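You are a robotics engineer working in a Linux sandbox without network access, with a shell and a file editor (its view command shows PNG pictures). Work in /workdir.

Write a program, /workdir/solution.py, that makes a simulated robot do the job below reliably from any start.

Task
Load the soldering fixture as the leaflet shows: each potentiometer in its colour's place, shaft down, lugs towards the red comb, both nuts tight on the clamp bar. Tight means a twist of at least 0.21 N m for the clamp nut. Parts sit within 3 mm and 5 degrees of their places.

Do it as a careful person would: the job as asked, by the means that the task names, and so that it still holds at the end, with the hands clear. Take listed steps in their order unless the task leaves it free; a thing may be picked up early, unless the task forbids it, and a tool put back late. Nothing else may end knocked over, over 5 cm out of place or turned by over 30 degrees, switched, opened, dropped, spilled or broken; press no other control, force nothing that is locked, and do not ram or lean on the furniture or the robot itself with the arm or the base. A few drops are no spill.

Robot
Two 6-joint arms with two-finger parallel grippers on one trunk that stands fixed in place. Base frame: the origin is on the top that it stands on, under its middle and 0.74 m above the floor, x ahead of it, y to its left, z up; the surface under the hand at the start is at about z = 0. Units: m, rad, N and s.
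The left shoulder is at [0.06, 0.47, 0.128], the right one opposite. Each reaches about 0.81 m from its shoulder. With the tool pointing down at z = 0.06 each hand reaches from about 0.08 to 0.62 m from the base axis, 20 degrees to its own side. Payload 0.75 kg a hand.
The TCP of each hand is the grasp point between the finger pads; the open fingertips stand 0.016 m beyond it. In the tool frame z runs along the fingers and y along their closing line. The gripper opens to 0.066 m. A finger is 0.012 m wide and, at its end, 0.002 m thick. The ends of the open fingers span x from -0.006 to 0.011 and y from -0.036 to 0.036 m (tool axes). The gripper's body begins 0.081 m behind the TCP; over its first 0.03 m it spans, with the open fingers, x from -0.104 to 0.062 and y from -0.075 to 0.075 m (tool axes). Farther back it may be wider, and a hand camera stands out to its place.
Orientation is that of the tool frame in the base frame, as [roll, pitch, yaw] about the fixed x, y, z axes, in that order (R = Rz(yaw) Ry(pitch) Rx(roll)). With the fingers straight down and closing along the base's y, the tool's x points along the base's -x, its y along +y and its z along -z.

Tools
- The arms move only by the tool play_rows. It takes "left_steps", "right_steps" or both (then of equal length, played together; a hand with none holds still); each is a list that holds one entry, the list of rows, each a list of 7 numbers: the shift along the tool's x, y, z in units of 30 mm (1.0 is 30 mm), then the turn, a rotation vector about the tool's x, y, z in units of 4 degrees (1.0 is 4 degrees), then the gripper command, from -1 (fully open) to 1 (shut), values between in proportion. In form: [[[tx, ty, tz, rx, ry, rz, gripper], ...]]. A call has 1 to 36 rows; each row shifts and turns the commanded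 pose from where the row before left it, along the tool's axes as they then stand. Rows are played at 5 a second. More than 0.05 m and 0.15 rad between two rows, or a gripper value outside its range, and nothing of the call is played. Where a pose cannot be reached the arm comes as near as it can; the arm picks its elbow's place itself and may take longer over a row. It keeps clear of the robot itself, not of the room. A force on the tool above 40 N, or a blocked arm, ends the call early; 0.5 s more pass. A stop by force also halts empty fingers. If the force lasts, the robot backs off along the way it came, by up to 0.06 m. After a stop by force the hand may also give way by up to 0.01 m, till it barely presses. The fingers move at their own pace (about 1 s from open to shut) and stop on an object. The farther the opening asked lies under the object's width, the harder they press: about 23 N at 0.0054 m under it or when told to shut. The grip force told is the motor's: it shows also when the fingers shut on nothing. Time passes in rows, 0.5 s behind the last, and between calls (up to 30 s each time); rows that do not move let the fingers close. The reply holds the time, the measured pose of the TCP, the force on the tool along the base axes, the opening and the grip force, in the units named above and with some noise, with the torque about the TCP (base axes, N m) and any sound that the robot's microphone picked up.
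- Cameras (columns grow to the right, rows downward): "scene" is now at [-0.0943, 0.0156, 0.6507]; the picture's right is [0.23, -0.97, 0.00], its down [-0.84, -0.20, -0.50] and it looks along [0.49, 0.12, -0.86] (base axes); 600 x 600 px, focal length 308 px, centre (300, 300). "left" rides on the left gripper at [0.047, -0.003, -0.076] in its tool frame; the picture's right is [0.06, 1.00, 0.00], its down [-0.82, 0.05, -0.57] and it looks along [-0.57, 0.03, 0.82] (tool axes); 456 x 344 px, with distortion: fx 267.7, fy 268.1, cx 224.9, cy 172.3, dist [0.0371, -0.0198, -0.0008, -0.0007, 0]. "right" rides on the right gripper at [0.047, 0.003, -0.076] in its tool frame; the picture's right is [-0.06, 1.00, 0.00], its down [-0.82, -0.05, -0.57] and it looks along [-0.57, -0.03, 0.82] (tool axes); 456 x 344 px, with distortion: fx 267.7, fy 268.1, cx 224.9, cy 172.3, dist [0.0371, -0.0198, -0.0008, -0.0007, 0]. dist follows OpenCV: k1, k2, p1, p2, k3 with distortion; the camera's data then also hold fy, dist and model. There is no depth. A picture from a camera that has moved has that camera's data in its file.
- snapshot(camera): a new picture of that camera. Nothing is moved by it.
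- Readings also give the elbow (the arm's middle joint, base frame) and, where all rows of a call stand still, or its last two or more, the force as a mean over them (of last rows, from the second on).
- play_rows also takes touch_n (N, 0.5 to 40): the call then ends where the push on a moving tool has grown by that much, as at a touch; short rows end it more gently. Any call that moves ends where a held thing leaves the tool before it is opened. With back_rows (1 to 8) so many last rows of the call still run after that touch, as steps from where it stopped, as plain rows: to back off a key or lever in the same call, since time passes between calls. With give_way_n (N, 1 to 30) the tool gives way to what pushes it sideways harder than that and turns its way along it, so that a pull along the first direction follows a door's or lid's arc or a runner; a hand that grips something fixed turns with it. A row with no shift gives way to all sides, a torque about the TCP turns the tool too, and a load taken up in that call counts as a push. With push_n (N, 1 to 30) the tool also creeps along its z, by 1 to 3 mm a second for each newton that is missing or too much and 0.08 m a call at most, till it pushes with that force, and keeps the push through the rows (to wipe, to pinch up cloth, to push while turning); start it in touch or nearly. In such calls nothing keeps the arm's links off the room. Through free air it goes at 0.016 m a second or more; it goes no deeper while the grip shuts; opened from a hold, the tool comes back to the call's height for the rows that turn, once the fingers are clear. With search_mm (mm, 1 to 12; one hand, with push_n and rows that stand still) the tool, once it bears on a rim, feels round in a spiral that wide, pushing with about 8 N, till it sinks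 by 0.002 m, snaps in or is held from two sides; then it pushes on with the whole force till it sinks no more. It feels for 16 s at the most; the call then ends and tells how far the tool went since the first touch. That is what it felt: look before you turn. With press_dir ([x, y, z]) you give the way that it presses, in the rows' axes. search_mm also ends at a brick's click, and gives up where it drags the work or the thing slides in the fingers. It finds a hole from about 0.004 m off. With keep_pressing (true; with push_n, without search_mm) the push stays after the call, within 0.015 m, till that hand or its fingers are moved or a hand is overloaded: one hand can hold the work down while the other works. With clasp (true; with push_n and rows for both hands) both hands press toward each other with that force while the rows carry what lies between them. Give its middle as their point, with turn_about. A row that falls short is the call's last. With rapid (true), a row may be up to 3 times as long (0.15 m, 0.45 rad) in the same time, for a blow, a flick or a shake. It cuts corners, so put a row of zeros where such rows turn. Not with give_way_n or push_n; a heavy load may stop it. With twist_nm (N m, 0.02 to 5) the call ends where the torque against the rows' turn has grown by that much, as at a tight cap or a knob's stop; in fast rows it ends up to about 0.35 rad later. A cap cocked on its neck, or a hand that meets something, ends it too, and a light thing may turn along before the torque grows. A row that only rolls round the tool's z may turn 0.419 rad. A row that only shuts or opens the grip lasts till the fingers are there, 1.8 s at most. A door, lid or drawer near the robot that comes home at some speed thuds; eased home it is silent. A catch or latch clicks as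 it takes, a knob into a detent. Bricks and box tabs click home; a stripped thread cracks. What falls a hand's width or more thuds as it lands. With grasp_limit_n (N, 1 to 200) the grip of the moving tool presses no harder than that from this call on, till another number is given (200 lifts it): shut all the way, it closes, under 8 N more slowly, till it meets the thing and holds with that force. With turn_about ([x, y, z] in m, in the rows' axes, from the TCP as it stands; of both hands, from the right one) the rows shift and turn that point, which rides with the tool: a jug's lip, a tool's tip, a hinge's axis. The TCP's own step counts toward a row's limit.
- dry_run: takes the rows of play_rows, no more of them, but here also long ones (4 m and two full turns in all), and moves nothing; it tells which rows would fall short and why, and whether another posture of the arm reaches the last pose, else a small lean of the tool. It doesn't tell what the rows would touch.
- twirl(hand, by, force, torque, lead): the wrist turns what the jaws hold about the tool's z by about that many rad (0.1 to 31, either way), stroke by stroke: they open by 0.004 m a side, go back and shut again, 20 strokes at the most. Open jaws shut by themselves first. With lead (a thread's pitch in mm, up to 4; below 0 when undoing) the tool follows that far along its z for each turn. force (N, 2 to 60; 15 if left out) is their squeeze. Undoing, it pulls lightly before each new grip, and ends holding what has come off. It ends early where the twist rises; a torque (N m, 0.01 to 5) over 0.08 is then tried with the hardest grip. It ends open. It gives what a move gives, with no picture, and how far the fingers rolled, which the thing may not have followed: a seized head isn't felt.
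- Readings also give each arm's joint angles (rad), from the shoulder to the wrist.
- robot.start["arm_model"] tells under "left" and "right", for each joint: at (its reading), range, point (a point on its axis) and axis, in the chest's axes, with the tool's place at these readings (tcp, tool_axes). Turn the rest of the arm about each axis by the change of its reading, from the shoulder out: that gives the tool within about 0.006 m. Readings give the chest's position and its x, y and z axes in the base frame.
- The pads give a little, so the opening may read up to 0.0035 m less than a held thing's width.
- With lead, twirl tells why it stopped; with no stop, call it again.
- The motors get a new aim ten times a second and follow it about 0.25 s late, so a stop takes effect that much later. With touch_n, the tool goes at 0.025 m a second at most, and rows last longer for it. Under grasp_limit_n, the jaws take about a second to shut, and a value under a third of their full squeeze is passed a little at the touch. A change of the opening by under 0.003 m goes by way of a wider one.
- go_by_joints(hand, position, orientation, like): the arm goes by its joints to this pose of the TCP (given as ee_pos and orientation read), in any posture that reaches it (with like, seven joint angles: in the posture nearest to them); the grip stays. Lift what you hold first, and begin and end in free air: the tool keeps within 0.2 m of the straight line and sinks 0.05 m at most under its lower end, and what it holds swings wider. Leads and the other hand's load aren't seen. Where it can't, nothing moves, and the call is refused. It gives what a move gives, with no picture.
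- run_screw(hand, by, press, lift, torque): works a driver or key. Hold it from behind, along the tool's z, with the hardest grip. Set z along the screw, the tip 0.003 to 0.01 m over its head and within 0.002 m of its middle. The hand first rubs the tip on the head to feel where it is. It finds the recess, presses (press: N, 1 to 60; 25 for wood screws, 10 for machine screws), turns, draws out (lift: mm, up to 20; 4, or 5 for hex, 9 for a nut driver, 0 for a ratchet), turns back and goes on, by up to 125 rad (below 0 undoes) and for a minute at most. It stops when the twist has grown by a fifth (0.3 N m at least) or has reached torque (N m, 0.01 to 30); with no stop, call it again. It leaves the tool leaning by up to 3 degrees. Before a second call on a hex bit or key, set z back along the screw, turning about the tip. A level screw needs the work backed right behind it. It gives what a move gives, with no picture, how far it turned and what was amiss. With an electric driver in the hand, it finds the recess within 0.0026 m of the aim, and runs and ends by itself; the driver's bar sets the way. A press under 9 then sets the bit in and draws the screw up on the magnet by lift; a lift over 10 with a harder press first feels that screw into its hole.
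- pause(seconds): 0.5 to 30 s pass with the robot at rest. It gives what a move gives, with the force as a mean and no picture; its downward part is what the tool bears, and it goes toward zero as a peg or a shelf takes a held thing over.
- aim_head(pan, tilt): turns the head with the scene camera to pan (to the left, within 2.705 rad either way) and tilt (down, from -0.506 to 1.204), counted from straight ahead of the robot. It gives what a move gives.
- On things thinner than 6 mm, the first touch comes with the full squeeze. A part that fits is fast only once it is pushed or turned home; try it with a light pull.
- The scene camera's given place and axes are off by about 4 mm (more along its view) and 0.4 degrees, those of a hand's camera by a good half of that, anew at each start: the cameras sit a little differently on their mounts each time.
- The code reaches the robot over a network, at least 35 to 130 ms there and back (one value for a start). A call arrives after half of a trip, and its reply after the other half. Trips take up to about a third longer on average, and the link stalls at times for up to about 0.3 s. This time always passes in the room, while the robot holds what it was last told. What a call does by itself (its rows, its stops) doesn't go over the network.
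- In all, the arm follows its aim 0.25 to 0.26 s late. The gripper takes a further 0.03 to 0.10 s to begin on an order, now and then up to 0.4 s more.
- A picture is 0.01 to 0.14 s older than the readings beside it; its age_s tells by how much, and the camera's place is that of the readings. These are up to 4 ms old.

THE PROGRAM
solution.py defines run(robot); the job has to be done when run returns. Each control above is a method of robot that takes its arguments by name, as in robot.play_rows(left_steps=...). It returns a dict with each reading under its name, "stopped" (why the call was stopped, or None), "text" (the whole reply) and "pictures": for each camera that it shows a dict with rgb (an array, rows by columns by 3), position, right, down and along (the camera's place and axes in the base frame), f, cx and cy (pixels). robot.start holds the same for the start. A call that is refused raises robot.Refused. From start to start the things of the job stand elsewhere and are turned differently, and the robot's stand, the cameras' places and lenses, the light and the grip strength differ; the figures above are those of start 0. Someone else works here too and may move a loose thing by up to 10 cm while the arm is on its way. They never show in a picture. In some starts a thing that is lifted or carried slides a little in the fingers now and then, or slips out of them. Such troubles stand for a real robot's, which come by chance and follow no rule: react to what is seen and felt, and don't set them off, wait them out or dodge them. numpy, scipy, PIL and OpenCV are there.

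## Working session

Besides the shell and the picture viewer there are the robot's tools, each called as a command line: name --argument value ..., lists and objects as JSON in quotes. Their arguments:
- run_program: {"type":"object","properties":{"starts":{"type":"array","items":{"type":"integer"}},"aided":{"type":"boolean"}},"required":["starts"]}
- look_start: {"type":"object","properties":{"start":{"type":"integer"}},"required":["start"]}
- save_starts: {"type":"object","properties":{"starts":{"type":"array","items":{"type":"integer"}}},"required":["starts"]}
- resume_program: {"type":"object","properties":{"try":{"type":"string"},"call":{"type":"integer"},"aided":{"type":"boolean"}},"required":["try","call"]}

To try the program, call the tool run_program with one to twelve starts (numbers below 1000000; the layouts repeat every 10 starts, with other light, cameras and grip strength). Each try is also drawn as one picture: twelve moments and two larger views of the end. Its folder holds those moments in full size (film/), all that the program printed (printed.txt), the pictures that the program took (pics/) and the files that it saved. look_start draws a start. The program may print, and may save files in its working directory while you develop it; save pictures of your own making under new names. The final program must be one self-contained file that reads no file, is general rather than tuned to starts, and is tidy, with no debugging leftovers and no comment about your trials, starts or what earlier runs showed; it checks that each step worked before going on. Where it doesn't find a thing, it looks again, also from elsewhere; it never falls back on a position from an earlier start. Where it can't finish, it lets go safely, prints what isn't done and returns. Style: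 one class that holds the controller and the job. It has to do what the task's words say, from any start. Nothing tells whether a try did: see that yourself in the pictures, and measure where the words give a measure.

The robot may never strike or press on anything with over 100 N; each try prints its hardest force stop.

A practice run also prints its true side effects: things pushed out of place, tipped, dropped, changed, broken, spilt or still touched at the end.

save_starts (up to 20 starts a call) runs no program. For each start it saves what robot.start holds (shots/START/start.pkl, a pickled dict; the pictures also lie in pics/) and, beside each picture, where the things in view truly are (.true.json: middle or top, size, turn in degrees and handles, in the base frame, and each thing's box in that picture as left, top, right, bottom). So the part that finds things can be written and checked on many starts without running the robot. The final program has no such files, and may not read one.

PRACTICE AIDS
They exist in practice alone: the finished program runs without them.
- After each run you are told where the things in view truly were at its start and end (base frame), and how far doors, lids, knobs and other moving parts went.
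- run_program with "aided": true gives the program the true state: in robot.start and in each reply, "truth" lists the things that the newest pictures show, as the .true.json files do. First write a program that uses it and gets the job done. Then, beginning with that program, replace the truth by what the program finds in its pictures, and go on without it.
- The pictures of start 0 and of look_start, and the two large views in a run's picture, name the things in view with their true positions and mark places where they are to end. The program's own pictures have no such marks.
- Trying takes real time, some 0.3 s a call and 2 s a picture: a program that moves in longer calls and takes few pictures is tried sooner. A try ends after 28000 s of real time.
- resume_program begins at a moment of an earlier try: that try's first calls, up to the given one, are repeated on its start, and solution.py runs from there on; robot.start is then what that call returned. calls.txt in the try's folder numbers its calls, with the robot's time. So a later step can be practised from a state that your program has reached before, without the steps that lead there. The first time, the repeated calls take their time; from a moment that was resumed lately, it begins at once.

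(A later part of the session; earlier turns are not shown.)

```bash
cd /workdir; grep -vE "glide|route|settled" runs/019_start0/printed.txt | cut -c1-250 | head -120
```

```text
[346 0s] CHECKPOINT advance 11 346
[346 0s] plan nut 9 372.28 122.34 -0.00 0.01 0.04 -0.03 left grasp 0.00 0.00 21.00 127.28 127.28 -0.00 seat 0.9
[349 574s]   fit 97 ['left'] {'plate': 0.69, 'green 4': 0.55, 'nut 9': 0.8} dl -0.54 -0.14 0.53 0.06 -0.22 -0.01
[353 579s]   grip left 0 0.029 23.1
[356 589s]   fit 98 ['left'] {'plate': 1.0, 'rack': 1.0, 'nest': 0.79, 'comb': 0.79, 'clamp': 0.88, 'green 2': 0.81, 'nut 9': 0.92} dl 0.57 0.17 0.74 -0.06 -0.21 0.10 | in hand -0.01 0.01 0.05 -0.42 -0.00 -0.27
[358 591s]   fit 99 ['left'] {'plate': 1.0, 'rack': 0.99, 'nest': 0.73, 'comb': 0.7, 'clamp': 0.89, 'green 2': 0.78, 'nut 9': 0.91} dl 0.12 0.06 0.18 -0.02 -0.02 -0.07 | in hand -0.00 -0.00 -0.08 0.08 0.01 -0.22
[363 596s]  touched nut 9 0.45 0.29 2.64 0.41 0.08 -0.07 z 66.2 push 9.4
[365 601s]  touched nut 9 0.03 -0.24 -4.18 -0.32 0.24 -0.51 z 64.3 push -18.8
[365 601s] CATCH True
[366 603s]   grip left 0.0404 0.0399 0.0
[370 609s]   grip left 0 0.0274 22.8
[372 613s]   grip left 0.0404 0.0409 0.1
[378 622s]   grip left 0 0.0277 23.2
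[380 626s]   grip left 0.0404 0.0403 0.1
[383 631s]   grip left 0 0.0287 23.0
[385 635s]   grip left 0.0404 0.0403 0.0
[388 641s]   grip left 0 0.0274 22.7
[390 645s]   grip left 0.0404 0.0399 0.1
[392 649s]   grip left 0 0.0281 22.9
[394 653s]   grip left 0.0404 0.0409 0.0
[395 655s] CHECKPOINT advance 12 395
[395 655s] plan nut 10 132.10 82.10 -0.03 -0.01 -0.01 0.00 left grasp 0.00 0.00 21.00 127.28 127.28 -0.00 seat 0.8
[397 662s]   fit 100 ['left'] {'plate': 1.0, 'comb': 1.0, 'nut 10': 0.82} dl -0.03 0.62 0.31 -0.02 -0.06 0.06
[403 668s]   grip left 0 0.0271 22.6
[406 678s]   fit 101 ['left'] {'plate': 0.99, 'nest': 0.8, 'comb': 0.8, 'clamp': 0.84, 'green 1': 0.0, 'green 2': 0.0, 'green 3': 0.0, 'green 4': 0.0, 'blue 5': 0.0, 'blue 7': 0.0, 'blue 8': 0.0, 'nut 10': 0.74} dl 1.25 0.06 -0.12 0.04 -0.04 0.04 | i
[408 680s]   fit 102 ['left'] {'plate': 1.0, 'nest': 0.76, 'comb': 0.84, 'clamp': 0.8, 'green 1': 0.0, 'green 3': 0.0, 'green 4': 0.0, 'blue 5': 0.0, 'blue 7': 0.0, 'blue 8': 0.0, 'nut 10': 0.79} dl -0.18 -0.10 -0.19 0.05 0.01 0.01 | in hand -0.06 -0
[413 686s]  touched nut 10 0.48 -0.45 2.69 -0.21 -0.09 -0.04 z 65.9 push 2.6
[415 691s]  touched nut 10 -0.10 0.13 -4.55 -0.29 0.25 -0.70 z 65.1 push -6.1
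[415 691s] CATCH True
[416 692s]   grip left 0.0404 0.0399 0.0
[420 699s]   grip left 0 0.029 23.0
[422 704s]   grip left 0.0404 0.0406 0.0
[428 714s]   grip left 0 0.029 22.9
[430 719s]   grip left 0.0404 0.0409 0.1
[435 727s]   grip left 0 0.0271 23.0
[437 731s]   grip left 0.0404 0.0409 0.0
[440 737s]   grip left 0 0.0271 23.1
[442 742s]   grip left 0.0404 0.0409 0.1
[447 749s]   grip left 0 0.0271 23.0
[449 754s]   grip left 0.0404 0.0399 0.1
[450 755s] CHECKPOINT advance 13 450
[452 760s]   fit 103 ['left'] {'plate': 1.0, 'nest': 0.61, 'comb': 0.77, 'clamp': 0.98, 'blue 6': 0.0, 'nut 10': 0.88} dl -0.16 0.16 -0.45 -0.04 -0.02 0.04
   !! twirl ['t: 806.8', 'fingers rolled: 3.91', 'strokes: 4', 'stopped: the grip shut on nothing']
[458 807s] TWIRL 12 {} the grip shut on nothing
   !! twirl ['t: 808.9', 'fingers rolled: 0.0', 'strokes: 0', 'stopped: the jaws are shut, and hold nothing']
[459 809s] TWIRL -1.2 {} the jaws are shut, and hold nothing
[460 810s]   grip left 0.0404 0.0399 0.0
[464 816s]   fit 104 ['left'] {'plate': 0.73, 'nest': 0.82, 'comb': 0.84, 'clamp': 0.83, 'green 1': 0.0, 'green 2': 0.0, 'green 3': 0.0, 'green 4': 0.0, 'blue 5': 0.0, 'blue 6': 0.0, 'blue 7': 0.0, 'blue 8': 0.0, 'nut 9': 0.97} dl -0.02 -0.07 0.12 0.
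   !! twirl ['t: 871.7', 'fingers rolled: 12.008', 'strokes: 6']
[468 872s] TWIRL 12 {'torque': 0.3} 
   !! twirl ['t: 887.6', 'fingers rolled: 0.873', 'strokes: 2', 'stopped: the twist at the wrist rose to the torque asked for']
[469 888s] TWIRL 12 {'torque': 0.3} the twist at the wrist rose to the torque asked for
[470 889s]   grip left 0.0404 0.0409 0.0
[474 894s]   fit 105 ['left'] {'plate': 1.0, 'nest': 0.41, 'comb': 0.91, 'clamp': 1.0, 'blue 6': 0.2, 'nut 10': 0.85} dl 0.04 -0.02 -0.40 -0.08 0.01 0.02
   !! twirl ['t: 941.5', 'fingers rolled: 2.129', 'strokes: 5', 'stopped: the twist at the wrist rose to the torque asked for']
[480 942s] TWIRL 12 {'torque': 0.3} the twist at the wrist rose to the torque asked for
[481 942s]   grip left 0.0404 0.0406 0.0
[485 948s]   fit 106 ['left'] {'plate': 0.73, 'nest': 0.82, 'comb': 0.87, 'clamp': 0.83, 'green 1': 0.0, 'green 2': 0.0, 'green 3': 0.12, 'green 4': 0.0, 'blue 5': 0.06, 'blue 6': 0.0, 'blue 7': 0.06, 'blue 8': 0.0, 'nut 9': 0.91} dl -0.10 0.03 0.10 
   !! twirl ['t: 1005.1', 'fingers rolled: 3.299', 'strokes: 4', 'stopped: the grip shut on nothing']
[491 1005s] TWIRL 12 {'torque': 0.3} the grip shut on nothing
   !! twirl ['t: 1007.1', 'fingers rolled: 0.0', 'strokes: 0', 'stopped: the jaws are shut, and hold nothing']
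[492 1007s] TWIRL 12 {'torque': 0.3} the jaws are shut, and hold nothing
   !! twirl ['t: 1009.2', 'fingers rolled: 0.0', 'strokes: 0', 'stopped: the jaws are shut, and hold nothing']
[493 1009s] TWIRL 12 {'torque': 0.3} the jaws are shut, and hold nothing
   !! twirl ['t: 1011.2', 'fingers rolled: 0.0', 'strokes: 0', 'stopped: the jaws are shut, and hold nothing']
[494 1011s] TWIRL 12 {'torque': 0.3} the jaws are shut, and hold nothing
   !! twirl ['t: 1013.3', 'fingers rolled: 0.0', 'strokes: 0', 'stopped: the jaws are shut, and hold nothing']
[495 1013s] TWIRL 12 {'torque': 0.3} the jaws are shut, and hold nothing
[496 1015s]   grip left 0.0404 0.0399 0.1
trouble: the left nut does not get tight
[497 1016s] CHECKPOINT recover 497
[502 1024s]   fit 107 ['scene'] {'plate': 0.66, 'rack': 0.98, 'nest': 0.33, 'comb': 0.62, 'clamp': 0.96, 'nut 9': 1.0, 'nut 10': 1.0}
[502 1024s] SURVEY {'plate': [293.0, 130.0, -0.0], 'leaflet': [487.0, 133.0, -9.0], 'rack': [283.0, 406.0, 0.0]}
[502 1024s] CHECKPOINT advance 13 502
[504 1029s]   fit 108 ['left'] {'plate': 1.0, 'nest': 0.72, 'comb': 0.67, 'clamp': 1.0, 'blue 6': 0.12, 'nut 10': 0.89} dl -0.04 0.46 -0.37 0.10 -0.02 0.02
   !! twirl ['t: 1066.1', 'fingers rolled: 1.361', 'strokes: 4', 'stopped: it turns too hard, or the strokes slip, at about 0.41 N m']
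[510 1066s] TWIRL 12 {} it turns too hard, or the strokes slip, at about 0.41 N m
   !! twirl ['t: 1081.0', 'fingers rolled: -1.204', 'strokes: 3']
[511 1081s] TWIRL -1.2 {} 
[512 1082s]   grip left 0.0404 0.0399 0.1
[516 1089s]   fit 109 ['left'] {'plate': 0.72, 'nest': 0.79, 'comb': 0.82, 'clamp': 0.85, 'green 1': 0.0, 'green 2': 0.0, 'green 3': 0.12, 'green 4': 0.0, 'blue 5': 0.06, 'blue 6': 0.0, 'blue 7': 0.0, 'blue 8': 0.0, 'nut 9': 0.95} dl -0.05 -0.11 0.12
   !! twirl ['t: 1143.1', 'fingers rolled: 3.019', 'strokes: 4', 'stopped: the grip shut on nothing']
[522 1143s] TWIRL 12 {'torque': 0.3} the grip shut on nothing
   !! twirl ['t: 1145.2', 'fingers rolled: 0.0', 'strokes: 0', 'stopped: the jaws are shut, and hold nothing']
[523 1145s] TWIRL 12 {'torque': 0.3} the jaws are shut, and hold nothing
   !! twirl ['t: 1147.2', 'fingers rolled: 0.0', 'strokes: 0', 'stopped: the jaws are shut, and hold nothing']
[524 1147s] TWIRL 12 {'torque': 0.3} the jaws are shut, and hold nothing
   !! twirl ['t: 1149.2', 'fingers rolled: 0.0', 'strokes: 0', 'stopped: the jaws are shut, and hold nothing']
[525 1149s] TWIRL 12 {'torque': 0.3} the jaws are shut, and hold nothing
   !! twirl ['t: 1151.3', 'fingers rolled: 0.0', 'strokes: 0', 'stopped: the jaws are shut, and hold nothing']
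[526 1151s] TWIRL 12 {'torque': 0.3} the jaws are shut, and hold nothing
[527 1153s]   grip left 0.0404 0.0399 0.0
trouble: the left nut does not get tight
[528 1154s] CHECKPOINT recover 528
[533 1162s]   fit 110 ['scene'] {'plate': 0.67, 'rack': 0.98, 'nest': 0.35, 'comb': 0.63, 'clamp': 0.96, 'nut 9': 1.0, 'nut 10': 1.0}
[533 1162s] SURVEY {'plate': [293.0, 130.0, -0.0], 'leaflet': [487.0, 133.0, -9.0], 'rack': [283.0, 406.0, 0.0]}
[533 1162s] CHECKPOINT advance 13 533
[535 1166s]   fit 111 ['left'] {'plate': 1.0, 'nest': 0.47, 'comb': 0.72, 'clamp': 1.0, 'blue 6': 0.0, 'nut 10': 0.85} dl -0.36 0.56 -0.34 0.03 -0.06 -0.02
   !! twirl ['t: 1200.9', 'fingers rolled: 1.1', 'strokes: 4', 'stopped: it turns too hard, or the strokes slip, at about 0.34 N m']
[540 1201s] TWIRL 12 {} it turns too hard, or the strokes slip, at about 0.34 N m
   !! twirl ['t: 1215.5', 'fingers rolled: -1.204', 'strokes: 3']
[541 1216s] TWIRL -1.2 {} 
[542 1217s]   grip left 0.0404 0.0406 0.1
[546 1224s]   fit 112 ['left'] {'plate': 0.71, 'nest': 0.8, 'comb': 0.84, 'clamp': 0.82, 'green 1': 0.0, 'green 2': 0.0, 'green 3': 0.12, 'green 4': 0.0, 'blue 5': 0.06, 'blue 6': 0.06, 'blue 7': 0.06, 'blue 8': 0.0, 'nut 9': 0.9} dl -0.03 0.11 0.04 
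   !! twirl ['t: 1262.6', 'fingers rolled: 2.793', 'strokes: 4', 'stopped: the twist at the wrist rose to the torque asked for']
[550 1263s] TWIRL 12 {'torque': 0.3} the twist at the wrist rose to the torque asked for
[551 1264s]   grip left 0.0404 0.0403 0.0
[555 1270s]   fit 113 ['left'] {'plate': 1.0, 'nest': 0.5, 'comb': 0.8, 'clamp': 1.0, 'blue 6': 0.18, 'nut 10': 0.88} dl -0.12 0.04 -0.55 0.00 -0.06 -0.05
   !! twirl ['t: 1292.9', 'fingers rolled: 1.431', 'strokes: 2', 'stopped: the twist at the wrist rose to the torque asked for']
[561 1293s] TWIRL 12 {'torque': 0.3} the twist at the wrist rose to the torque asked for
[562 1294s]   grip left 0.0404 0.0403 0.0
[566 1299s]   fit 114 ['left'] {'plate': 0.72, 'nest': 0.77, 'comb': 0.86, 'clamp': 0.85, 'green 1': 0.0, 'green 2': 0.0, 'green 3': 0.12, 'green 4': 0.0, 'blue 5': 0.06, 'blue 6': 0.0, 'blue 7': 0.0, 'blue 8': 0.0, 'nut 9': 0.9} dl -0.05 0.06 0.08 0
   !! twirl ['t: 1354.5', 'fingers rolled: 3.089', 'strokes: 5', 'stopped: the grip shut on nothing']
[569 1354s] TWIRL 12 {'torque': 0.3} the grip shut on nothing
   !! twirl ['t: 1356.5', 'fingers rolled: 0.0', 'strokes: 0', 'stopped: the jaws are shut, and hold nothing']
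[570 1356s] TWIRL 12 {'torque': 0.3} the jaws are shut, and hold nothing
   !! twirl ['t: 1358.6', 'fingers rolled: 0.0', 'strokes: 0', 'stopped: the jaws are shut, and hold nothing']
[571 1359s] TWIRL 12 {'torque': 0.3} the jaws are shut, and hold nothing
   !! twirl ['t: 1360.6', 'fingers rolled: 0.0', 'strokes: 0', 'stopped: the jaws are shut, and hold nothing']
[572 1361s] TWIRL 12 {'torque': 0.3} the jaws are shut, and hold nothing
```

```bash
cd /workdir && ls && wc -l src/*.py && cat src/00_head.py src/20_class.py
```

```text
a10.py
a6.py
a7.py
a8.py
a9.py
an1.py
build.py
built.py
dbg.py
dev.py
e1.py
e2.py
e3.py
e4.py
ed.py
fing.py
fing2.py
full.py
geo1.py
kin.py
m1.py
m10.py
m2.py
m3.py
m4.py
m5.py
m6.py
m7.py
m8.py
m9.py
mont.py
ortho0.py
pics
replay.py
rp1.py
rp2.py
rp3.py
rp4.py
rp5.py
rp6.py
runs
sfm.py
sfm2.py
sfm3.py
shots
solution.py
src
start0
t1.py
t2.py
t3.py
t4.py
t5.py
t6.py
t7.py
t8.py
tmp
   114 src/00_head.py
   191 src/10_shapes.py
   433 src/20_class.py
   225 src/25_find.py
   141 src/30_motion.py
   103 src/35_plan.py
   105 src/40_look.py
   342 src/50_handle.py
   176 src/60_job.py
  1830 total
"""Load the soldering fixture: nest bar, comb, eight potentiometers, clamp bar and two nuts.

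The arms' readings are too coarse for these fits, so one Kalman state holds the arms' calibration,
the cameras' mounts and the pose of every part, and each picture refines it by matching the parts'
outlines. The joints are driven against their friction to the angles that this state asks for.
"""
from collections import Counter
from functools import lru_cache
from itertools import islice, product
from types import SimpleNamespace

import cv2
import numpy as np
from scipy.sparse.csgraph import dijkstra
from scipy.spatial import ConvexHull
from scipy.spatial.transform import Rotation

MM = 0.001
DEG = np.pi / 180
SIDE = {"left": 1, "right": -1}
UPPER_ARM, ELBOW_OFFSET, FOREARM, WRIST_TO_TCP = 0.3, 0.05955, 0.3, 0.1997
FULL_OPENING = 0.066
LIFTING_REACH, LOWERING_REACH = 0.51, 0.56  # from the shoulder, with the heavy nest bar

# Fixture frame, in mm: origin on the table midway between the studs, x along the bars, -y to the comb.
PLATE_TOP, STUD_X, STUD_TOP = 12, 142, 67
PIN_X, PIN_Y, PIN_TOP = 124, -65.4, 24
NEST_TOP, SHAFT, POT_TOP, CLAMP_TOP = 22, 20, 32, 14
PLACES_X = (np.arange(8) - 3.5) * 31
PLACE_COLOURS = ("green", "green", "blue", "green", "blue", "blue", "green", "blue")
BENCH_X, BENCH_Y = (-460, 450), (-400, 290)
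COLOURS = ("green", "blue")
BARS = ("nest", "comb", "clamp")
ENDS = (-1, 1)
WIDTH = {"nest": 28, "comb": 14, "clamp": 14, "nut": 29.4, "green": 16, "blue": 16}
KNURL, PITCH = 0.6 * MM, 1 * MM


def frame(position=(0, 0, 0), turn=(0, 0, 0)):
    pose = np.eye(4)
    pose[:3, :3] = cv2.Rodrigues(np.asarray(turn, float))[0]
    pose[:3, 3] = position
    return pose


def shift(x=0.0, y=0.0, z=0.0):
    return frame((x, y, z))


def spin(x=0.0, y=0.0, z=0.0):
    return frame(turn=(x, y, z))


def inverse(pose):
    back = np.eye(4)
    back[:3, :3] = pose[:3, :3].T
    back[:3, 3] = -pose[:3, 3] @ pose[:3, :3]
    return back


def apply(pose, points):
    return np.asarray(points) @ pose[:3, :3].T + pose[:3, 3]


def turn_of(pose):
    return Rotation.from_matrix(pose[:3, :3]).as_rotvec()


def yaw_of(pose):
    return np.arctan2(pose[1, 0] - pose[0, 1], pose[0, 0] + pose[1, 1])


def lean_of(pose):
    """How far a tool pose is from pointing straight down."""
    return np.arccos(np.clip(-pose[2, 2], -1, 1))


def twist_of(pose):
    return np.r_[pose[:3, 3], turn_of(pose)]


def in_units(spread):
    """Three lengths in mm and three angles in degrees, in m and rad."""
    return np.multiply(spread, [MM] * 3 + [DEG] * 3)


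def ramp(rows):
    """Shares of a move, row by row, with a gentle start and end."""
    count = np.arange(int(np.ceil(rows)) + (2 if rows > 1 else 0) or 1)
    steps = np.minimum(np.minimum(count, count[::-1]) + 1, 3)
    return np.cumsum(steps) / steps.sum()


def wrap(angle):
    return (angle + np.pi) % (2 * np.pi) - np.pi


def unit(vectors):
    return vectors / np.maximum(np.linalg.norm(vectors, axis=-1, keepdims=True), 1e-12)


def adjoint(pose):
    """Maps a small shift and turn in the pose's own axes to a twist about the outer origin."""
    matrix = np.zeros((6, 6))
    matrix[:3, :3] = matrix[3:, 3:] = pose[:3, :3]
    matrix[:3, 3:] = np.cross(pose[:3, 3], pose[:3, :3].T).T
    return matrix


def tool_down(position, heading, lean=0.0):
    """Tool pose with the camera looking towards `heading` and the fingers leaning that way."""
    return frame(position, (0, 0, heading)) @ spin(y=np.pi - lean)


class FixtureLoader:
    """The controller of both arms and the job."""

    MATCH = 0.55  # the share of an outline that must fit
    TOUCH = 6  # N of upward force that friction alone does not give
    STROKE, TORQUE = 5.0, 0.3  # rad of one stroke on a nut, N m to tighten it with
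    ARM_SPREAD = np.r_[np.array([0.7, 0.7, 1.0, 3, 3, 3]) * DEG, [7 * MM] * 3, [0.4 * DEG] * 3]
    PLAY_SPREAD = np.r_[[0.6 * MM] * 3, [0.15 * DEG] * 3]
    MOUNT_SPREAD = np.r_[[2.5 * MM] * 3, [0.25 * DEG] * 3]
    SCENE_SPREAD = np.r_[4 * MM, 4 * MM, 7 * MM, [0.45 * DEG] * 3]

    UPPER_ARM_BULK = bulk([((-15, -60, -30), (30, 60, 310)), ((0, -55, 270), (95, 55, 330))], 400)
    FOREARM_BULK = bulk([((-35, -45, -20), (35, 45, 330))], 60)
    TRUNK_BULK = bulk([((-55, -55, 0), (55, 55, 25)), ((-55, -36, 0), (36, 36, 115)),
                       ((-105, -30, 90), (-10, 30, 270)), ((-170, -30, 270), (-70, 30, 480))], 30)
    BASE_BULK = bulk([((-105, -48, 0), (105, 48, 20)), ((-48, -105, 0), (48, 105, 20)), ((-80, -80, 0), (80, 80, 20)),
                      ((-195, -60, 0), (72, 60, 80)), ((-50, -75, 0), (50, 75, 150))], 15)
    UNKNOWN_POT_BULK = bulk([((-17, -17, 0), (17, 17, 34))])
    WALLS_BULK = bulk([((-900, -900, 0), (-460, 900, 900)), ((-900, 375, 0), (900, 900, 900))], 2000)
    CLUTTER_BULK = bulk([((-460, 215, 0), (-335, 375, 50)), ((-345, 300, 0), (-225, 375, 50)), ((240, 305, 0), (350, 375, 50)),
                         ((335, 215, 0), (580, 375, 50)), ((450, -130, 0), (900, 140, 14)), ((461, -120, 0), (900, 130, 45)),
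                         ((580, 195, 0), (900, 375, 70)), ((580, 230, 0), (900, 375, 270))], 15)

    RISING_LAG = np.array([-2.5, 0, -3.5, -2, -3, -1.5]) * 1e-3
    FALLING_LAG = np.array([2.5, 4, 10.5, 3, 5.5, 3]) * 1e-3
    POSTURES = np.array([(-2.2, 2.2), (-1.2, 1.12), (0.55, 2.95), (-2.0, 2.0), (0.3, 2.08), (-2.85, 2.85)])

    def __init__(self, robot):
        self.robot = robot
        self.shapes = part_shapes()
        self.random = np.random.default_rng(0)
        self.state, self.covariance, self.slots = np.zeros(0), np.zeros((0, 0)), {}
        self.things, self.count = {}, 0
        self.surface = pot_surface()
        self.arms = {hand: self.new_arm(hand) for hand in SIDE}
        self.set_slot("scene", self.SCENE_SPREAD)
        self.todo, self.tight, self.tries = self.steps(), False, Counter()

    # ------------------------------------------------------------------ kinematics

    def new_arm(self, hand):
        start = self.robot.start
        model = start["arm_model"][hand]
        signs = np.array([-SIDE[hand], 1, 1, -SIDE[hand], 1, -SIDE[hand]])
        joints = [0, 1, 3, 4, 5, 6]
        self.set_slot(hand, self.ARM_SPREAD)
        self.set_slot(hand + " play", self.PLAY_SPREAD)
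        self.set_slot(hand + " mount", self.MOUNT_SPREAD)
        q = signs * np.array(start[hand + "_joint angles"])[joints]
        return SimpleNamespace(
            shoulder=np.add(model["point"][1], start["chest position"]), signs=signs, joints=joints,
            q=q, seen_q=q, aim=q, aim_known=False, rising=np.ones(6, bool), learnt=np.zeros(6),
            grip=-1.0, opening=start[hand + "_opening"], push=0.0,
            mount=inverse(self.read_pose(start, hand)) @ self.picture_pose(start["pictures"][hand]))

    @staticmethod
    def read_pose(reply, hand):
        return frame(reply[hand + "_ee_pos"], Rotation.from_euler("xyz", reply[hand + "_orientation"]).as_rotvec())

    def links(self, hand, q):
        """Frames at the base, shoulder, elbow, forearm, wrist and TCP for these joint angles."""
        base = frame(self.arms[hand].shoulder, (0, 0, q[0]))
        shoulder = base @ spin(y=q[1])
        elbow = shoulder @ frame((ELBOW_OFFSET, 0, UPPER_ARM), (0, q[2], 0))
        forearm = elbow @ spin(z=q[3])
        wrist = forearm @ frame((0, 0, FOREARM), (0, q[4], 0))
        return base, shoulder, elbow, forearm, wrist, wrist @ frame((0, 0, WRIST_TO_TCP), (0, 0, q[5]))

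    def joint_twists(self, hand, q):
        links = self.links(hand, q)
        axes = np.array([link[:3, axis] for link, axis in zip(links, (2, 1, 1, 2, 1, 2))])
        return np.vstack([np.cross([link[:3, 3] for link in links], axes).T, axes.T])

    def solve(self, hand, pose):
        """Joint angles (elbow up, wrist unflipped) that read as this pose, or None out of reach."""
        x, y, z = apply(pose, (0, 0, -WRIST_TO_TCP)) - self.arms[hand].shoulder
        upper, bend = np.hypot(UPPER_ARM, ELBOW_OFFSET), np.arctan2(ELBOW_OFFSET, UPPER_ARM)
        cosine = (x * x + y * y + z * z - upper ** 2 - FOREARM ** 2) / (2 * upper * FOREARM)
        if abs(cosine) > 1:
            return None
        fold = np.arccos(cosine)
        base = np.arctan2(y, x)
        shoulder = np.arctan2(np.hypot(x, y), z) - np.arctan2(FOREARM * np.sin(fold), upper + FOREARM * cosine) - bend
        wrist = inverse(spin(z=base) @ spin(y=shoulder + fold + bend)) @ pose
        return np.array([base, shoulder, fold + bend, np.arctan2(wrist[1, 2], wrist[0, 2]),
                         np.arccos(np.clip(wrist[2, 2], -1, 1)), np.arctan2(wrist[2, 1], -wrist[2, 0])])

    def footing(self, hand):
        """How the arm stands off the frame that the pictures are measured in."""
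        return frame(self.value(hand)[6:9], self.value(hand)[9:])

    def tool(self, hand, q=None):
        """Where the tool truly is at these readings, as far as is known."""
        error, play = self.value(hand), self.value(hand + " play")
        read = self.links(hand, (self.arms[hand].q if q is None else q) + error[:6])[-1]
        return self.footing(hand) @ read @ frame(play[:3], play[3:])

    def joints_for(self, hand, pose):
        """The readings at which the tool truly has this pose, or None."""
        error, play = self.value(hand), self.value(hand + " play")
        q = self.solve(hand, inverse(self.footing(hand)) @ pose @ inverse(frame(play[:3], play[3:])))
        return None if q is None else q - error[:6]

    # ------------------------------------------------------------------ what is known

    def value(self, name):
        return self.state[self.slots[name]]

    def set_slot(self, name, spread):
        """Gives the state a fresh, independent block of unknowns."""
        if name not in self.slots:
            self.slots[name] = slice(len(self.state), len(self.state) + len(spread))
            self.state = np.pad(self.state, (0, len(spread)))
            self.covariance = np.pad(self.covariance, (0, len(spread)))
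        self.state[self.slots[name]] = 0
        self.covariance[self.slots[name]] = self.covariance[:, self.slots[name]] = 0
        self.loosen(name, spread)

    def loosen(self, name, spread, about=None):
        """Adds uncertainty; for a thing it may be given in the axes of a frame that rides on it."""
        root = np.diag(spread) if about is None else adjoint(about) * spread
        self.covariance[self.slots[name], self.slots[name]] += root @ root.T

    def put(self, name, kind, pose, spread, hand=None):
        """Notes a thing at a pose, in the room or in a hand's tool frame; spread is in mm and degrees."""
        self.things[name] = SimpleNamespace(kind=kind, anchor=pose, hand=hand, examined=bool(hand), seated=False)
        self.set_slot(name, in_units(spread))

    def forget(self, name):
        gone = self.slots.pop(name)
        keep = np.delete(np.arange(len(self.state)), gone)
        self.state, self.covariance = self.state[keep], self.covariance[np.ix_(keep, keep)]
        self.slots = {key: slot if slot.start < gone.start else slice(slot.start - 6, slot.stop - 6)
                      for key, slot in self.slots.items()}
        del self.things[name]

    def named(self, *kinds):
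        return [name for name, thing in self.things.items() if thing.kind in kinds]

    def local_pose(self, name):
        return self.things[name].anchor @ frame(self.value(name)[:3], self.value(name)[3:])

    def pose(self, name):
        hand = self.things[name].hand
        return self.tool(hand) @ self.local_pose(name) if hand else self.local_pose(name)

    def tool_twists(self, hand):
        """How each unknown moves the tool."""
        twists = np.zeros((6, len(self.state)))
        twists[:, self.slots[hand]] = np.hstack([self.joint_twists(hand, self.arms[hand].q + self.value(hand)[:6]),
                                                 np.eye(6)])
        twists[:, self.slots[hand + " play"]] = adjoint(self.tool(hand))
        return twists

    def thing_twists(self, name):
        hand = self.things[name].hand
        twists = self.tool_twists(hand) if hand else np.zeros((6, len(self.state)))
        twists[:, self.slots[name]] = adjoint(self.pose(name))
        return twists

    # ------------------------------------------------------------------ cameras

    @staticmethod
    def picture_pose(picture):
        axes = np.column_stack([picture["right"], picture["down"], picture["along"]])
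        return frame(picture["position"], Rotation.from_matrix(axes).as_rotvec())

    def make_view(self, camera, picture):
        rgb = cv2.GaussianBlur(picture["rgb"].astype(np.float32), (0, 0), 0.5)
        sample = rgb[::4, ::4].reshape(-1, 3)
        grey = np.median(sample[(sample.min(axis=1) > 0.65 * sample.max(axis=1)) & (sample[:, 1] >= np.median(sample))], axis=0)
        view = SimpleNamespace(
            camera=camera, rgb=rgb * (140 / grey), noise=0.6 if camera == "scene" else 0.3,
            bias=(0.6, 0.6, 0.6) if camera == "scene" else (0.12, 0.12, 0.25),
            given=self.picture_pose(picture), focal=np.array([picture["f"], picture.get("fy", picture["f"])]),
            centre=np.array([picture["cx"], picture["cy"]]), lens=np.array(picture.get("dist", np.zeros(5)), float))
        for hand, arm in self.arms.items():
            kept = np.exp(-np.abs(arm.q - arm.seen_q) @ [2, 2, 2, 1, 1, 1])
            slot = self.slots[hand + " play"]
            self.state[slot] *= kept
            self.covariance[slot] *= kept
            self.covariance[:, slot] *= kept
            self.loosen(hand + " play", self.PLAY_SPREAD * np.sqrt(1 - kept ** 2))
            arm.seen_q = arm.q
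        return view

    def eye(self, view):
        """The camera's true pose."""
        if view.camera == "scene":
            return view.given @ frame(self.value("scene")[:3], self.value("scene")[3:])
        return self.tool(view.camera) @ self.mount(view.camera)

    def mount(self, hand):
        error = self.value(hand + " mount")
        return self.arms[hand].mount @ frame(error[:3], error[3:])

    def eye_twists(self, view):
        held = view.camera in SIDE
        twists = self.tool_twists(view.camera) if held else np.zeros((6, len(self.state)))
        twists[:, self.slots[view.camera + " mount" if held else "scene"]] = adjoint(self.eye(view))
        return twists

    @staticmethod
    def pixels(view, points):
        """Pixels of points in the camera's frame."""
        flat = np.clip(points[..., :2] / np.maximum(points[..., 2:], 1e-4), -1.5, 1.5)
        x, y = flat[..., 0], flat[..., 1]
        k1, k2, p1, p2, _ = view.lens
        r2 = x * x + y * y
        radial = 1 + k1 * r2 + k2 * r2 * r2
        bent = np.stack([x * radial + 2 * p1 * x * y + p2 * (r2 + 2 * x * x),
                         y * radial + 2 * p2 * x * y + p1 * (r2 + 2 * y * y)], axis=-1)
        return bent * view.focal + view.centre

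    def on_level(self, view, pixels, height):
        """Where the rays through these pixels meet a level plane."""
        flat = cv2.undistortPoints(((np.reshape(pixels, (-1, 1, 2)) - view.centre) / view.focal), np.eye(3), view.lens)
        eye = self.eye(view)
        rays = np.pad(flat[:, 0], ((0, 0), (0, 1)), constant_values=1) @ eye[:3, :3].T
        return eye[:3, 3] + rays * ((height - eye[2, 3]) / np.minimum(rays[:, 2:], -1e-3))

    def free_pixels(self, view, margin=3):
        """The part of a picture that the camera's own fingers leave free."""
        free = np.ones(view.rgb.shape[:2], np.uint8)
        if view.camera in SIDE:
            to_camera = inverse(self.mount(view.camera))
            for s in (-1, 1):
                corners = np.array([(16.5, 20, -28), (8, 0, 16), (-2.8, 0, 16), (-15, 2, -40)]) * MM
                corners[:, 1] = s * (corners[:, 1] + self.arms[view.camera].opening / 2)
                outer, near, far, inner = self.pixels(view, apply(to_camera, corners))
                knuckle = near + (outer - near) * 46 / max(outer[1] - near[1], 1)
                outline = [near, far, far + 4 * (inner - far), (228 + s * 500, 700), knuckle + (s * 500, -15), knuckle]
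                cv2.fillPoly(free, [np.int32(outline)], 0)
        return cv2.erode(free, np.ones((2 * margin + 1,) * 2, np.uint8), borderValue=0)

    def arm_bodies(self, hand, q=None, opening=None):
        """(pose, bulk) of an arm's upper arm, forearm and gripper."""
        q = self.arms[hand].q if q is None else q
        _, shoulder, elbow, *_ = self.footing(hand) @ self.links(hand, q + self.value(hand)[:6])
        opening = self.arms[hand].opening if opening is None else opening
        return [(shoulder, self.UPPER_ARM_BULK), (elbow, self.FOREARM_BULK),
                (self.tool(hand, q), gripper_bulk(round(opening / MM)))]

    def bodies(self, skip):
        """(pose, bulk) of all that is known but the arms and things named in `skip`."""
        found = [(self.pose(name), self.UNKNOWN_POT_BULK if thing.kind in COLOURS and not thing.examined
                  else self.shapes[thing.kind]) for name, thing in self.things.items() if name not in skip]
        found += [(np.eye(4), self.TRUNK_BULK)] + [(self.footing(side) @ shift(*arm.shoulder[:2]), self.BASE_BULK)
                                                   for side, arm in self.arms.items()]
        return found + [body for hand in SIDE if hand not in skip for body in self.arm_bodies(hand)]

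    def hidden(self, origin, points, skip):
        """Which of these points in the room lie behind a known thing or an arm."""
        covered = np.zeros(len(points), bool)
        for pose, body in self.bodies(skip):
            to_local = inverse(pose)
            boxes = body.boxes + np.array([[0.6], [-0.6]]) * MM
            covered |= crossings(apply(to_local, origin), apply(to_local, points), boxes).min(axis=1) < 0.999
        return covered

    def uncovered(self, view, skip=()):
        """The pixels that no arm or known thing covers, but for those in `skip`."""
        free, to_camera = self.free_pixels(view), inverse(self.eye(view))
        for pose, body in self.bodies([view.camera, *skip]):
            for corners in body.boxes:
                points = apply(to_camera @ pose, box(*corners.T))
                if points[:, 2].min() < 0.01 < points[:, 2].max():
                    points = apply(to_camera @ pose, bulk([corners / MM], 15).cloud)
                if len(points := points[points[:, 2] > 0.01]):
                    cv2.fillConvexPoly(free, cv2.convexHull(np.int32(self.pixels(view, points).round())), 0)
        return free

    # ------------------------------------------------------------------ matching outlines

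    def outline(self, view, name):
        """The visible outline of a thing: pixels, outward normals and how the unknowns move them."""
        thing = self.things[name]
        model, eye = self.shapes[thing.kind], self.eye(view)
        relative = inverse(eye) @ self.pose(name)
        origin = inverse(relative)[:3, 3]
        sight = model.at - origin
        index = np.flatnonzero(np.sum(sight * model.face_a, 1) * np.sum(sight * model.face_b, 1) < 0)
        points = apply(relative, model.at[index])
        pixel = self.pixels(view, points)
        along = self.pixels(view, apply(relative, model.at[index] + model.along[index])) - pixel
        outward = unit(np.cross(sight[index], model.along[index]))
        outward *= np.sign(np.sum(outward * (model.face_a + model.face_b)[index], 1))[:, None]
        beside = model.at[index] + outward * np.linalg.norm(sight[index], axis=1)[:, None] * 1.5 / view.focal[0]
        free = self.free_pixels(view) if not thing.kind.startswith("finger") else np.pad(
            np.ones(np.subtract(view.rgb.shape[:2], 8)), 4)
        column, row = np.clip(pixel.round(), 0, np.subtract(free.shape[::-1], 1)).astype(int).T
        keep = (points[:, 2] > 0.02) & (free[row, column] > 0) & (model.rank[index] < np.linalg.norm(along, axis=1) / 2)
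        behind = crossings(origin, beside, model.boxes + np.array([[0.05], [-0.05]]) * MM)
        behind[model.owner[index, None] == np.arange(len(model.boxes))] = np.inf
        keep &= behind.min(axis=1) > np.where(model.owner[index] < 0, 0.98, 2)
        keep[keep] = ~self.hidden(eye[:3, 3], apply(self.pose(name), beside[keep]), [view.camera, name])
        index, points, pixel = index[keep], points[keep], pixel[keep]
        normal = unit(along[keep][:, ::-1] * (1, -1))
        normal *= np.sign(np.sum(normal * (self.pixels(view, apply(relative, beside[keep])) - pixel), 1))[:, None]
        pull = np.column_stack([normal, -np.sum(normal * points[:, :2], 1) / points[:, 2]]) * view.focal[0] / points[:, 2:]
        return SimpleNamespace(name=name, view=view, pixel=pixel, normal=normal, tone=model.tone[index],
                               crosswise=np.abs(unit(model.along[index])[:, 0]) < 0.5,
                               rough=np.hypot(1, KNURL * (thing.kind == "nut") * view.focal[0] / points[:, 2]),
                               rows=np.hstack([pull, np.cross(points, pull)]),
                               twists=adjoint(inverse(eye)) @ (self.thing_twists(name) - self.eye_twists(view)))

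    def scan(self, edge, reach):
        """Reads the picture across each outline point: offsets, how well a sharp edge fits there, and its steepness."""
        offsets = np.arange(-reach - 5, reach + 5.1, 0.5)
        grid = edge.pixel[:, None] + offsets[:, None] * edge.normal[:, None]
        sideways = 0.7 * edge.normal[:, None, ::-1] * (1, -1)
        rgb = sum(cv2.remap(edge.view.rgb, np.float32(grid + k * sideways), None, cv2.INTER_LINEAR,
                            borderMode=cv2.BORDER_REPLICATE) for k in (-1, 0, 1)) / 3
        fits = np.zeros((len(grid), len(offsets) - 18))
        for tone in set(edge.tone):
            level = tone_of(rgb[edge.tone == tone], tone)
            step, slope = level[:, 6:-12] - level[:, 12:-6], level[:, :-18] - level[:, 18:]
            fits[edge.tone == tone] = step - np.maximum(slope - step, 0) * 0.6
        if not self.things[edge.name].kind.startswith("finger"):
            fits *= cv2.remap(self.free_pixels(edge.view, 2), np.float32(grid[:, 9:-9]), None, cv2.INTER_NEAREST)
        return offsets[9:-9], fits, np.linalg.norm(rgb[:, 10:-8] - rgb[:, 8:-10], axis=2)

    def find_edges(self, edge, limit):
        """Sets each outline point's distance to the edge that it most likely is, and the trust in that."""
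        spread = np.sqrt(np.sum(edge.rows @ (edge.twists @ self.covariance @ edge.twists.T) * edge.rows, 1))
        spread = np.maximum(np.minimum(spread, limit), edge.rough)
        offsets, fits, steep = self.scan(edge, int(2.5 * spread.max() + 1))
        peak = np.zeros(steep.shape, bool)
        peak[:, 1:-1] = (steep[:, 1:-1] >= steep[:, :-2]) & (steep[:, 1:-1] > steep[:, 2:])
        score = peak * np.clip(fits, 0, 0.8) * np.exp(-0.25 * (offsets / spread[:, None]) ** 2)
        rows, best = np.arange(len(score)), np.clip(score.argmax(axis=1), 1, len(offsets) - 2)
        before, at, after = (steep[rows, best + k] for k in (-1, 0, 1))
        edge.gap = offsets[best] + 0.25 * np.clip((before - after) / np.minimum(before - 2 * at + after, -1e-6), -1, 1)
        edge.trust = peak[rows, best] * np.clip(fits[rows, best] * 4 - 0.6, 0, 1)
        edge.spread = spread

    def search(self, edges):
        """Moves the state to the best of many draws from its uncertainty, for outlines that may be far off."""
        values, vectors = np.linalg.eigh(self.covariance)
        root = vectors * np.sqrt(np.maximum(values, 0))
        moves = [edge.rows @ edge.twists @ root for edge in edges]
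        _, sizes, basis = np.linalg.svd(np.vstack(moves), full_matrices=False)
        basis = basis[sizes > 0.7 * np.sqrt(sum(map(len, moves)))]
        if not len(basis):
            return
        moves = [move @ basis.T for move in moves]
        scans = [self.scan(edge, int(min(3.5 * np.linalg.norm(move, axis=1).max() + 3, 70))) for edge, move in zip(edges, moves)]
        draws, width = self.random.normal(size=(1500, len(basis))) * 1.2, 1.0
        for _ in range(7):
            score = -0.004 * np.sum(draws ** 2, axis=1)
            for move, (offsets, fits, _) in zip(moves, scans):
                blur = max(0.6 * width * np.sqrt(np.mean(np.sum(move ** 2, 1))), 1)
                thin = slice(None, None, len(move) // 120 + 1)
                field = cv2.GaussianBlur(np.clip(fits[thin], 0, 0.7), (int(3 * blur) * 2 + 1, 1), blur) * max(blur / 3, 1)
                place = np.clip((draws @ move[thin].T - offsets[0]) * 2, 0, len(offsets) - 1).round().astype(int)
                score += field[np.arange(len(field)), place].mean(axis=1) * len(move) / sum(map(len, moves))
            best = draws[np.argsort(-score)[:30]]
            width *= 0.55
            draws = np.vstack([best, np.repeat(best, 25, axis=0) + self.random.normal(size=(750, len(basis))) * width * 0.6])
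        self.state = self.state + root @ (best[0] @ basis)

    def outlines(self, views, names):
        found = [self.outline(view, name) for view in views for name in names if self.in_sight(view, name)]
        return [edge for edge in found if len(edge.pixel) >= 10]

    def in_sight(self, view, name):
        if view.camera == "scene" and self.things[name].kind in COLOURS:
            return False
        points = apply(inverse(self.eye(view)) @ self.pose(name), self.shapes[self.things[name].kind].at[::7])
        pixels = self.pixels(view, points[points[:, 2] > 0.02])
        return np.any(np.all((pixels > 0) & (pixels < view.rgb.shape[1::-1]), axis=1))

    def refine(self, views, names, prior):
        """One robust Kalman update from the outlines; returns the new covariance and each thing's matching share."""
        spread = self.covariance
        edges, posterior = [], spread
        for limit in (4, 3, 1.5, 1):
            edges = self.outlines(views, names)
            for edge in edges:
                self.find_edges(edge, limit)
            origin = self.state.copy()
            for cut in (2.5, 1.6, 1.0, 1.0):
                information, pull = np.zeros_like(spread), np.zeros(len(prior))
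                for edge in edges:
                    edge.miss = edge.gap - edge.rows @ (edge.twists @ (self.state - origin))
                    weight = edge.trust * np.clip(1 - (edge.miss / (cut * (edge.spread + 0.3))) ** 2, 0, 1) ** 2
                    weight /= edge.view.noise ** 2 * (1 + len(weight) / 80)
                    bias = np.column_stack([edge.normal, np.ones(len(weight))]) * edge.view.bias
                    weighted = edge.rows.T * weight
                    weighted -= weighted @ bias @ np.linalg.solve(np.eye(3) + bias.T * weight @ bias, bias.T * weight)
                    information += edge.twists.T @ (weighted @ edge.rows) @ edge.twists
                    pull += edge.twists.T @ (weighted @ (edge.gap + edge.rows @ (edge.twists @ (origin - prior))))
                posterior = np.linalg.solve(np.eye(len(prior)) + spread @ information, spread)
                self.state = prior + posterior @ pull
        self.edges = edges
        return (posterior + posterior.T) / 2, {name: self.share([edge for edge in edges if edge.name == name])
                                               for name in dict.fromkeys(edge.name for edge in edges)}

    def share(self, edges):
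        """The share of one thing's outline that matches; a bar's long edges do not make up for its ends."""
        hits = np.concatenate([(edge.trust > 0.2) & (np.abs(edge.miss) < edge.rough) for edge in edges])
        ends = hits[np.concatenate([edge.crosswise for edge in edges])]
        return min(hits.mean(), ends.mean() + 0.25 if self.things[edges[0].name].kind in BARS and len(ends) > 12 else 1)

    def fit(self, views, names, *searches):
        """Refines the state from these pictures, after a wide search for each group of things in `searches`.

        Returns the matching share of each thing in sight. Things that match badly leave the state as it is.
        """
        prior = self.state.copy()
        for group in searches:
            if edges := self.outlines(views, group):
                self.search(edges)
        covariance, match = self.refine(views, names, prior)
        good = [name for name in match if match[name] >= self.MATCH]
        if not good:
            self.state, covariance = prior, self.covariance
        elif len(good) < len(match):
            covariance, again = self.refine(views, good, prior)
            match.update(again)
        self.covariance = covariance
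        return match

    def fit_fingers(self, view):
        """Finds how the hand's camera sits, from the open fingers."""
        names = [f"finger{s}" for s in (-1, 1)]
        for name, s in zip(names, (-1, 1)):
            self.put(name, name, shift(y=s * self.arms[view.camera].opening / 2), [0.1, 0.1, 0.1, 0.2, 0.2, 0.2], view.camera)
        match = self.fit([view], names, names)
        for name in names:
            self.forget(name)
        return min(match.values(), default=0)
```

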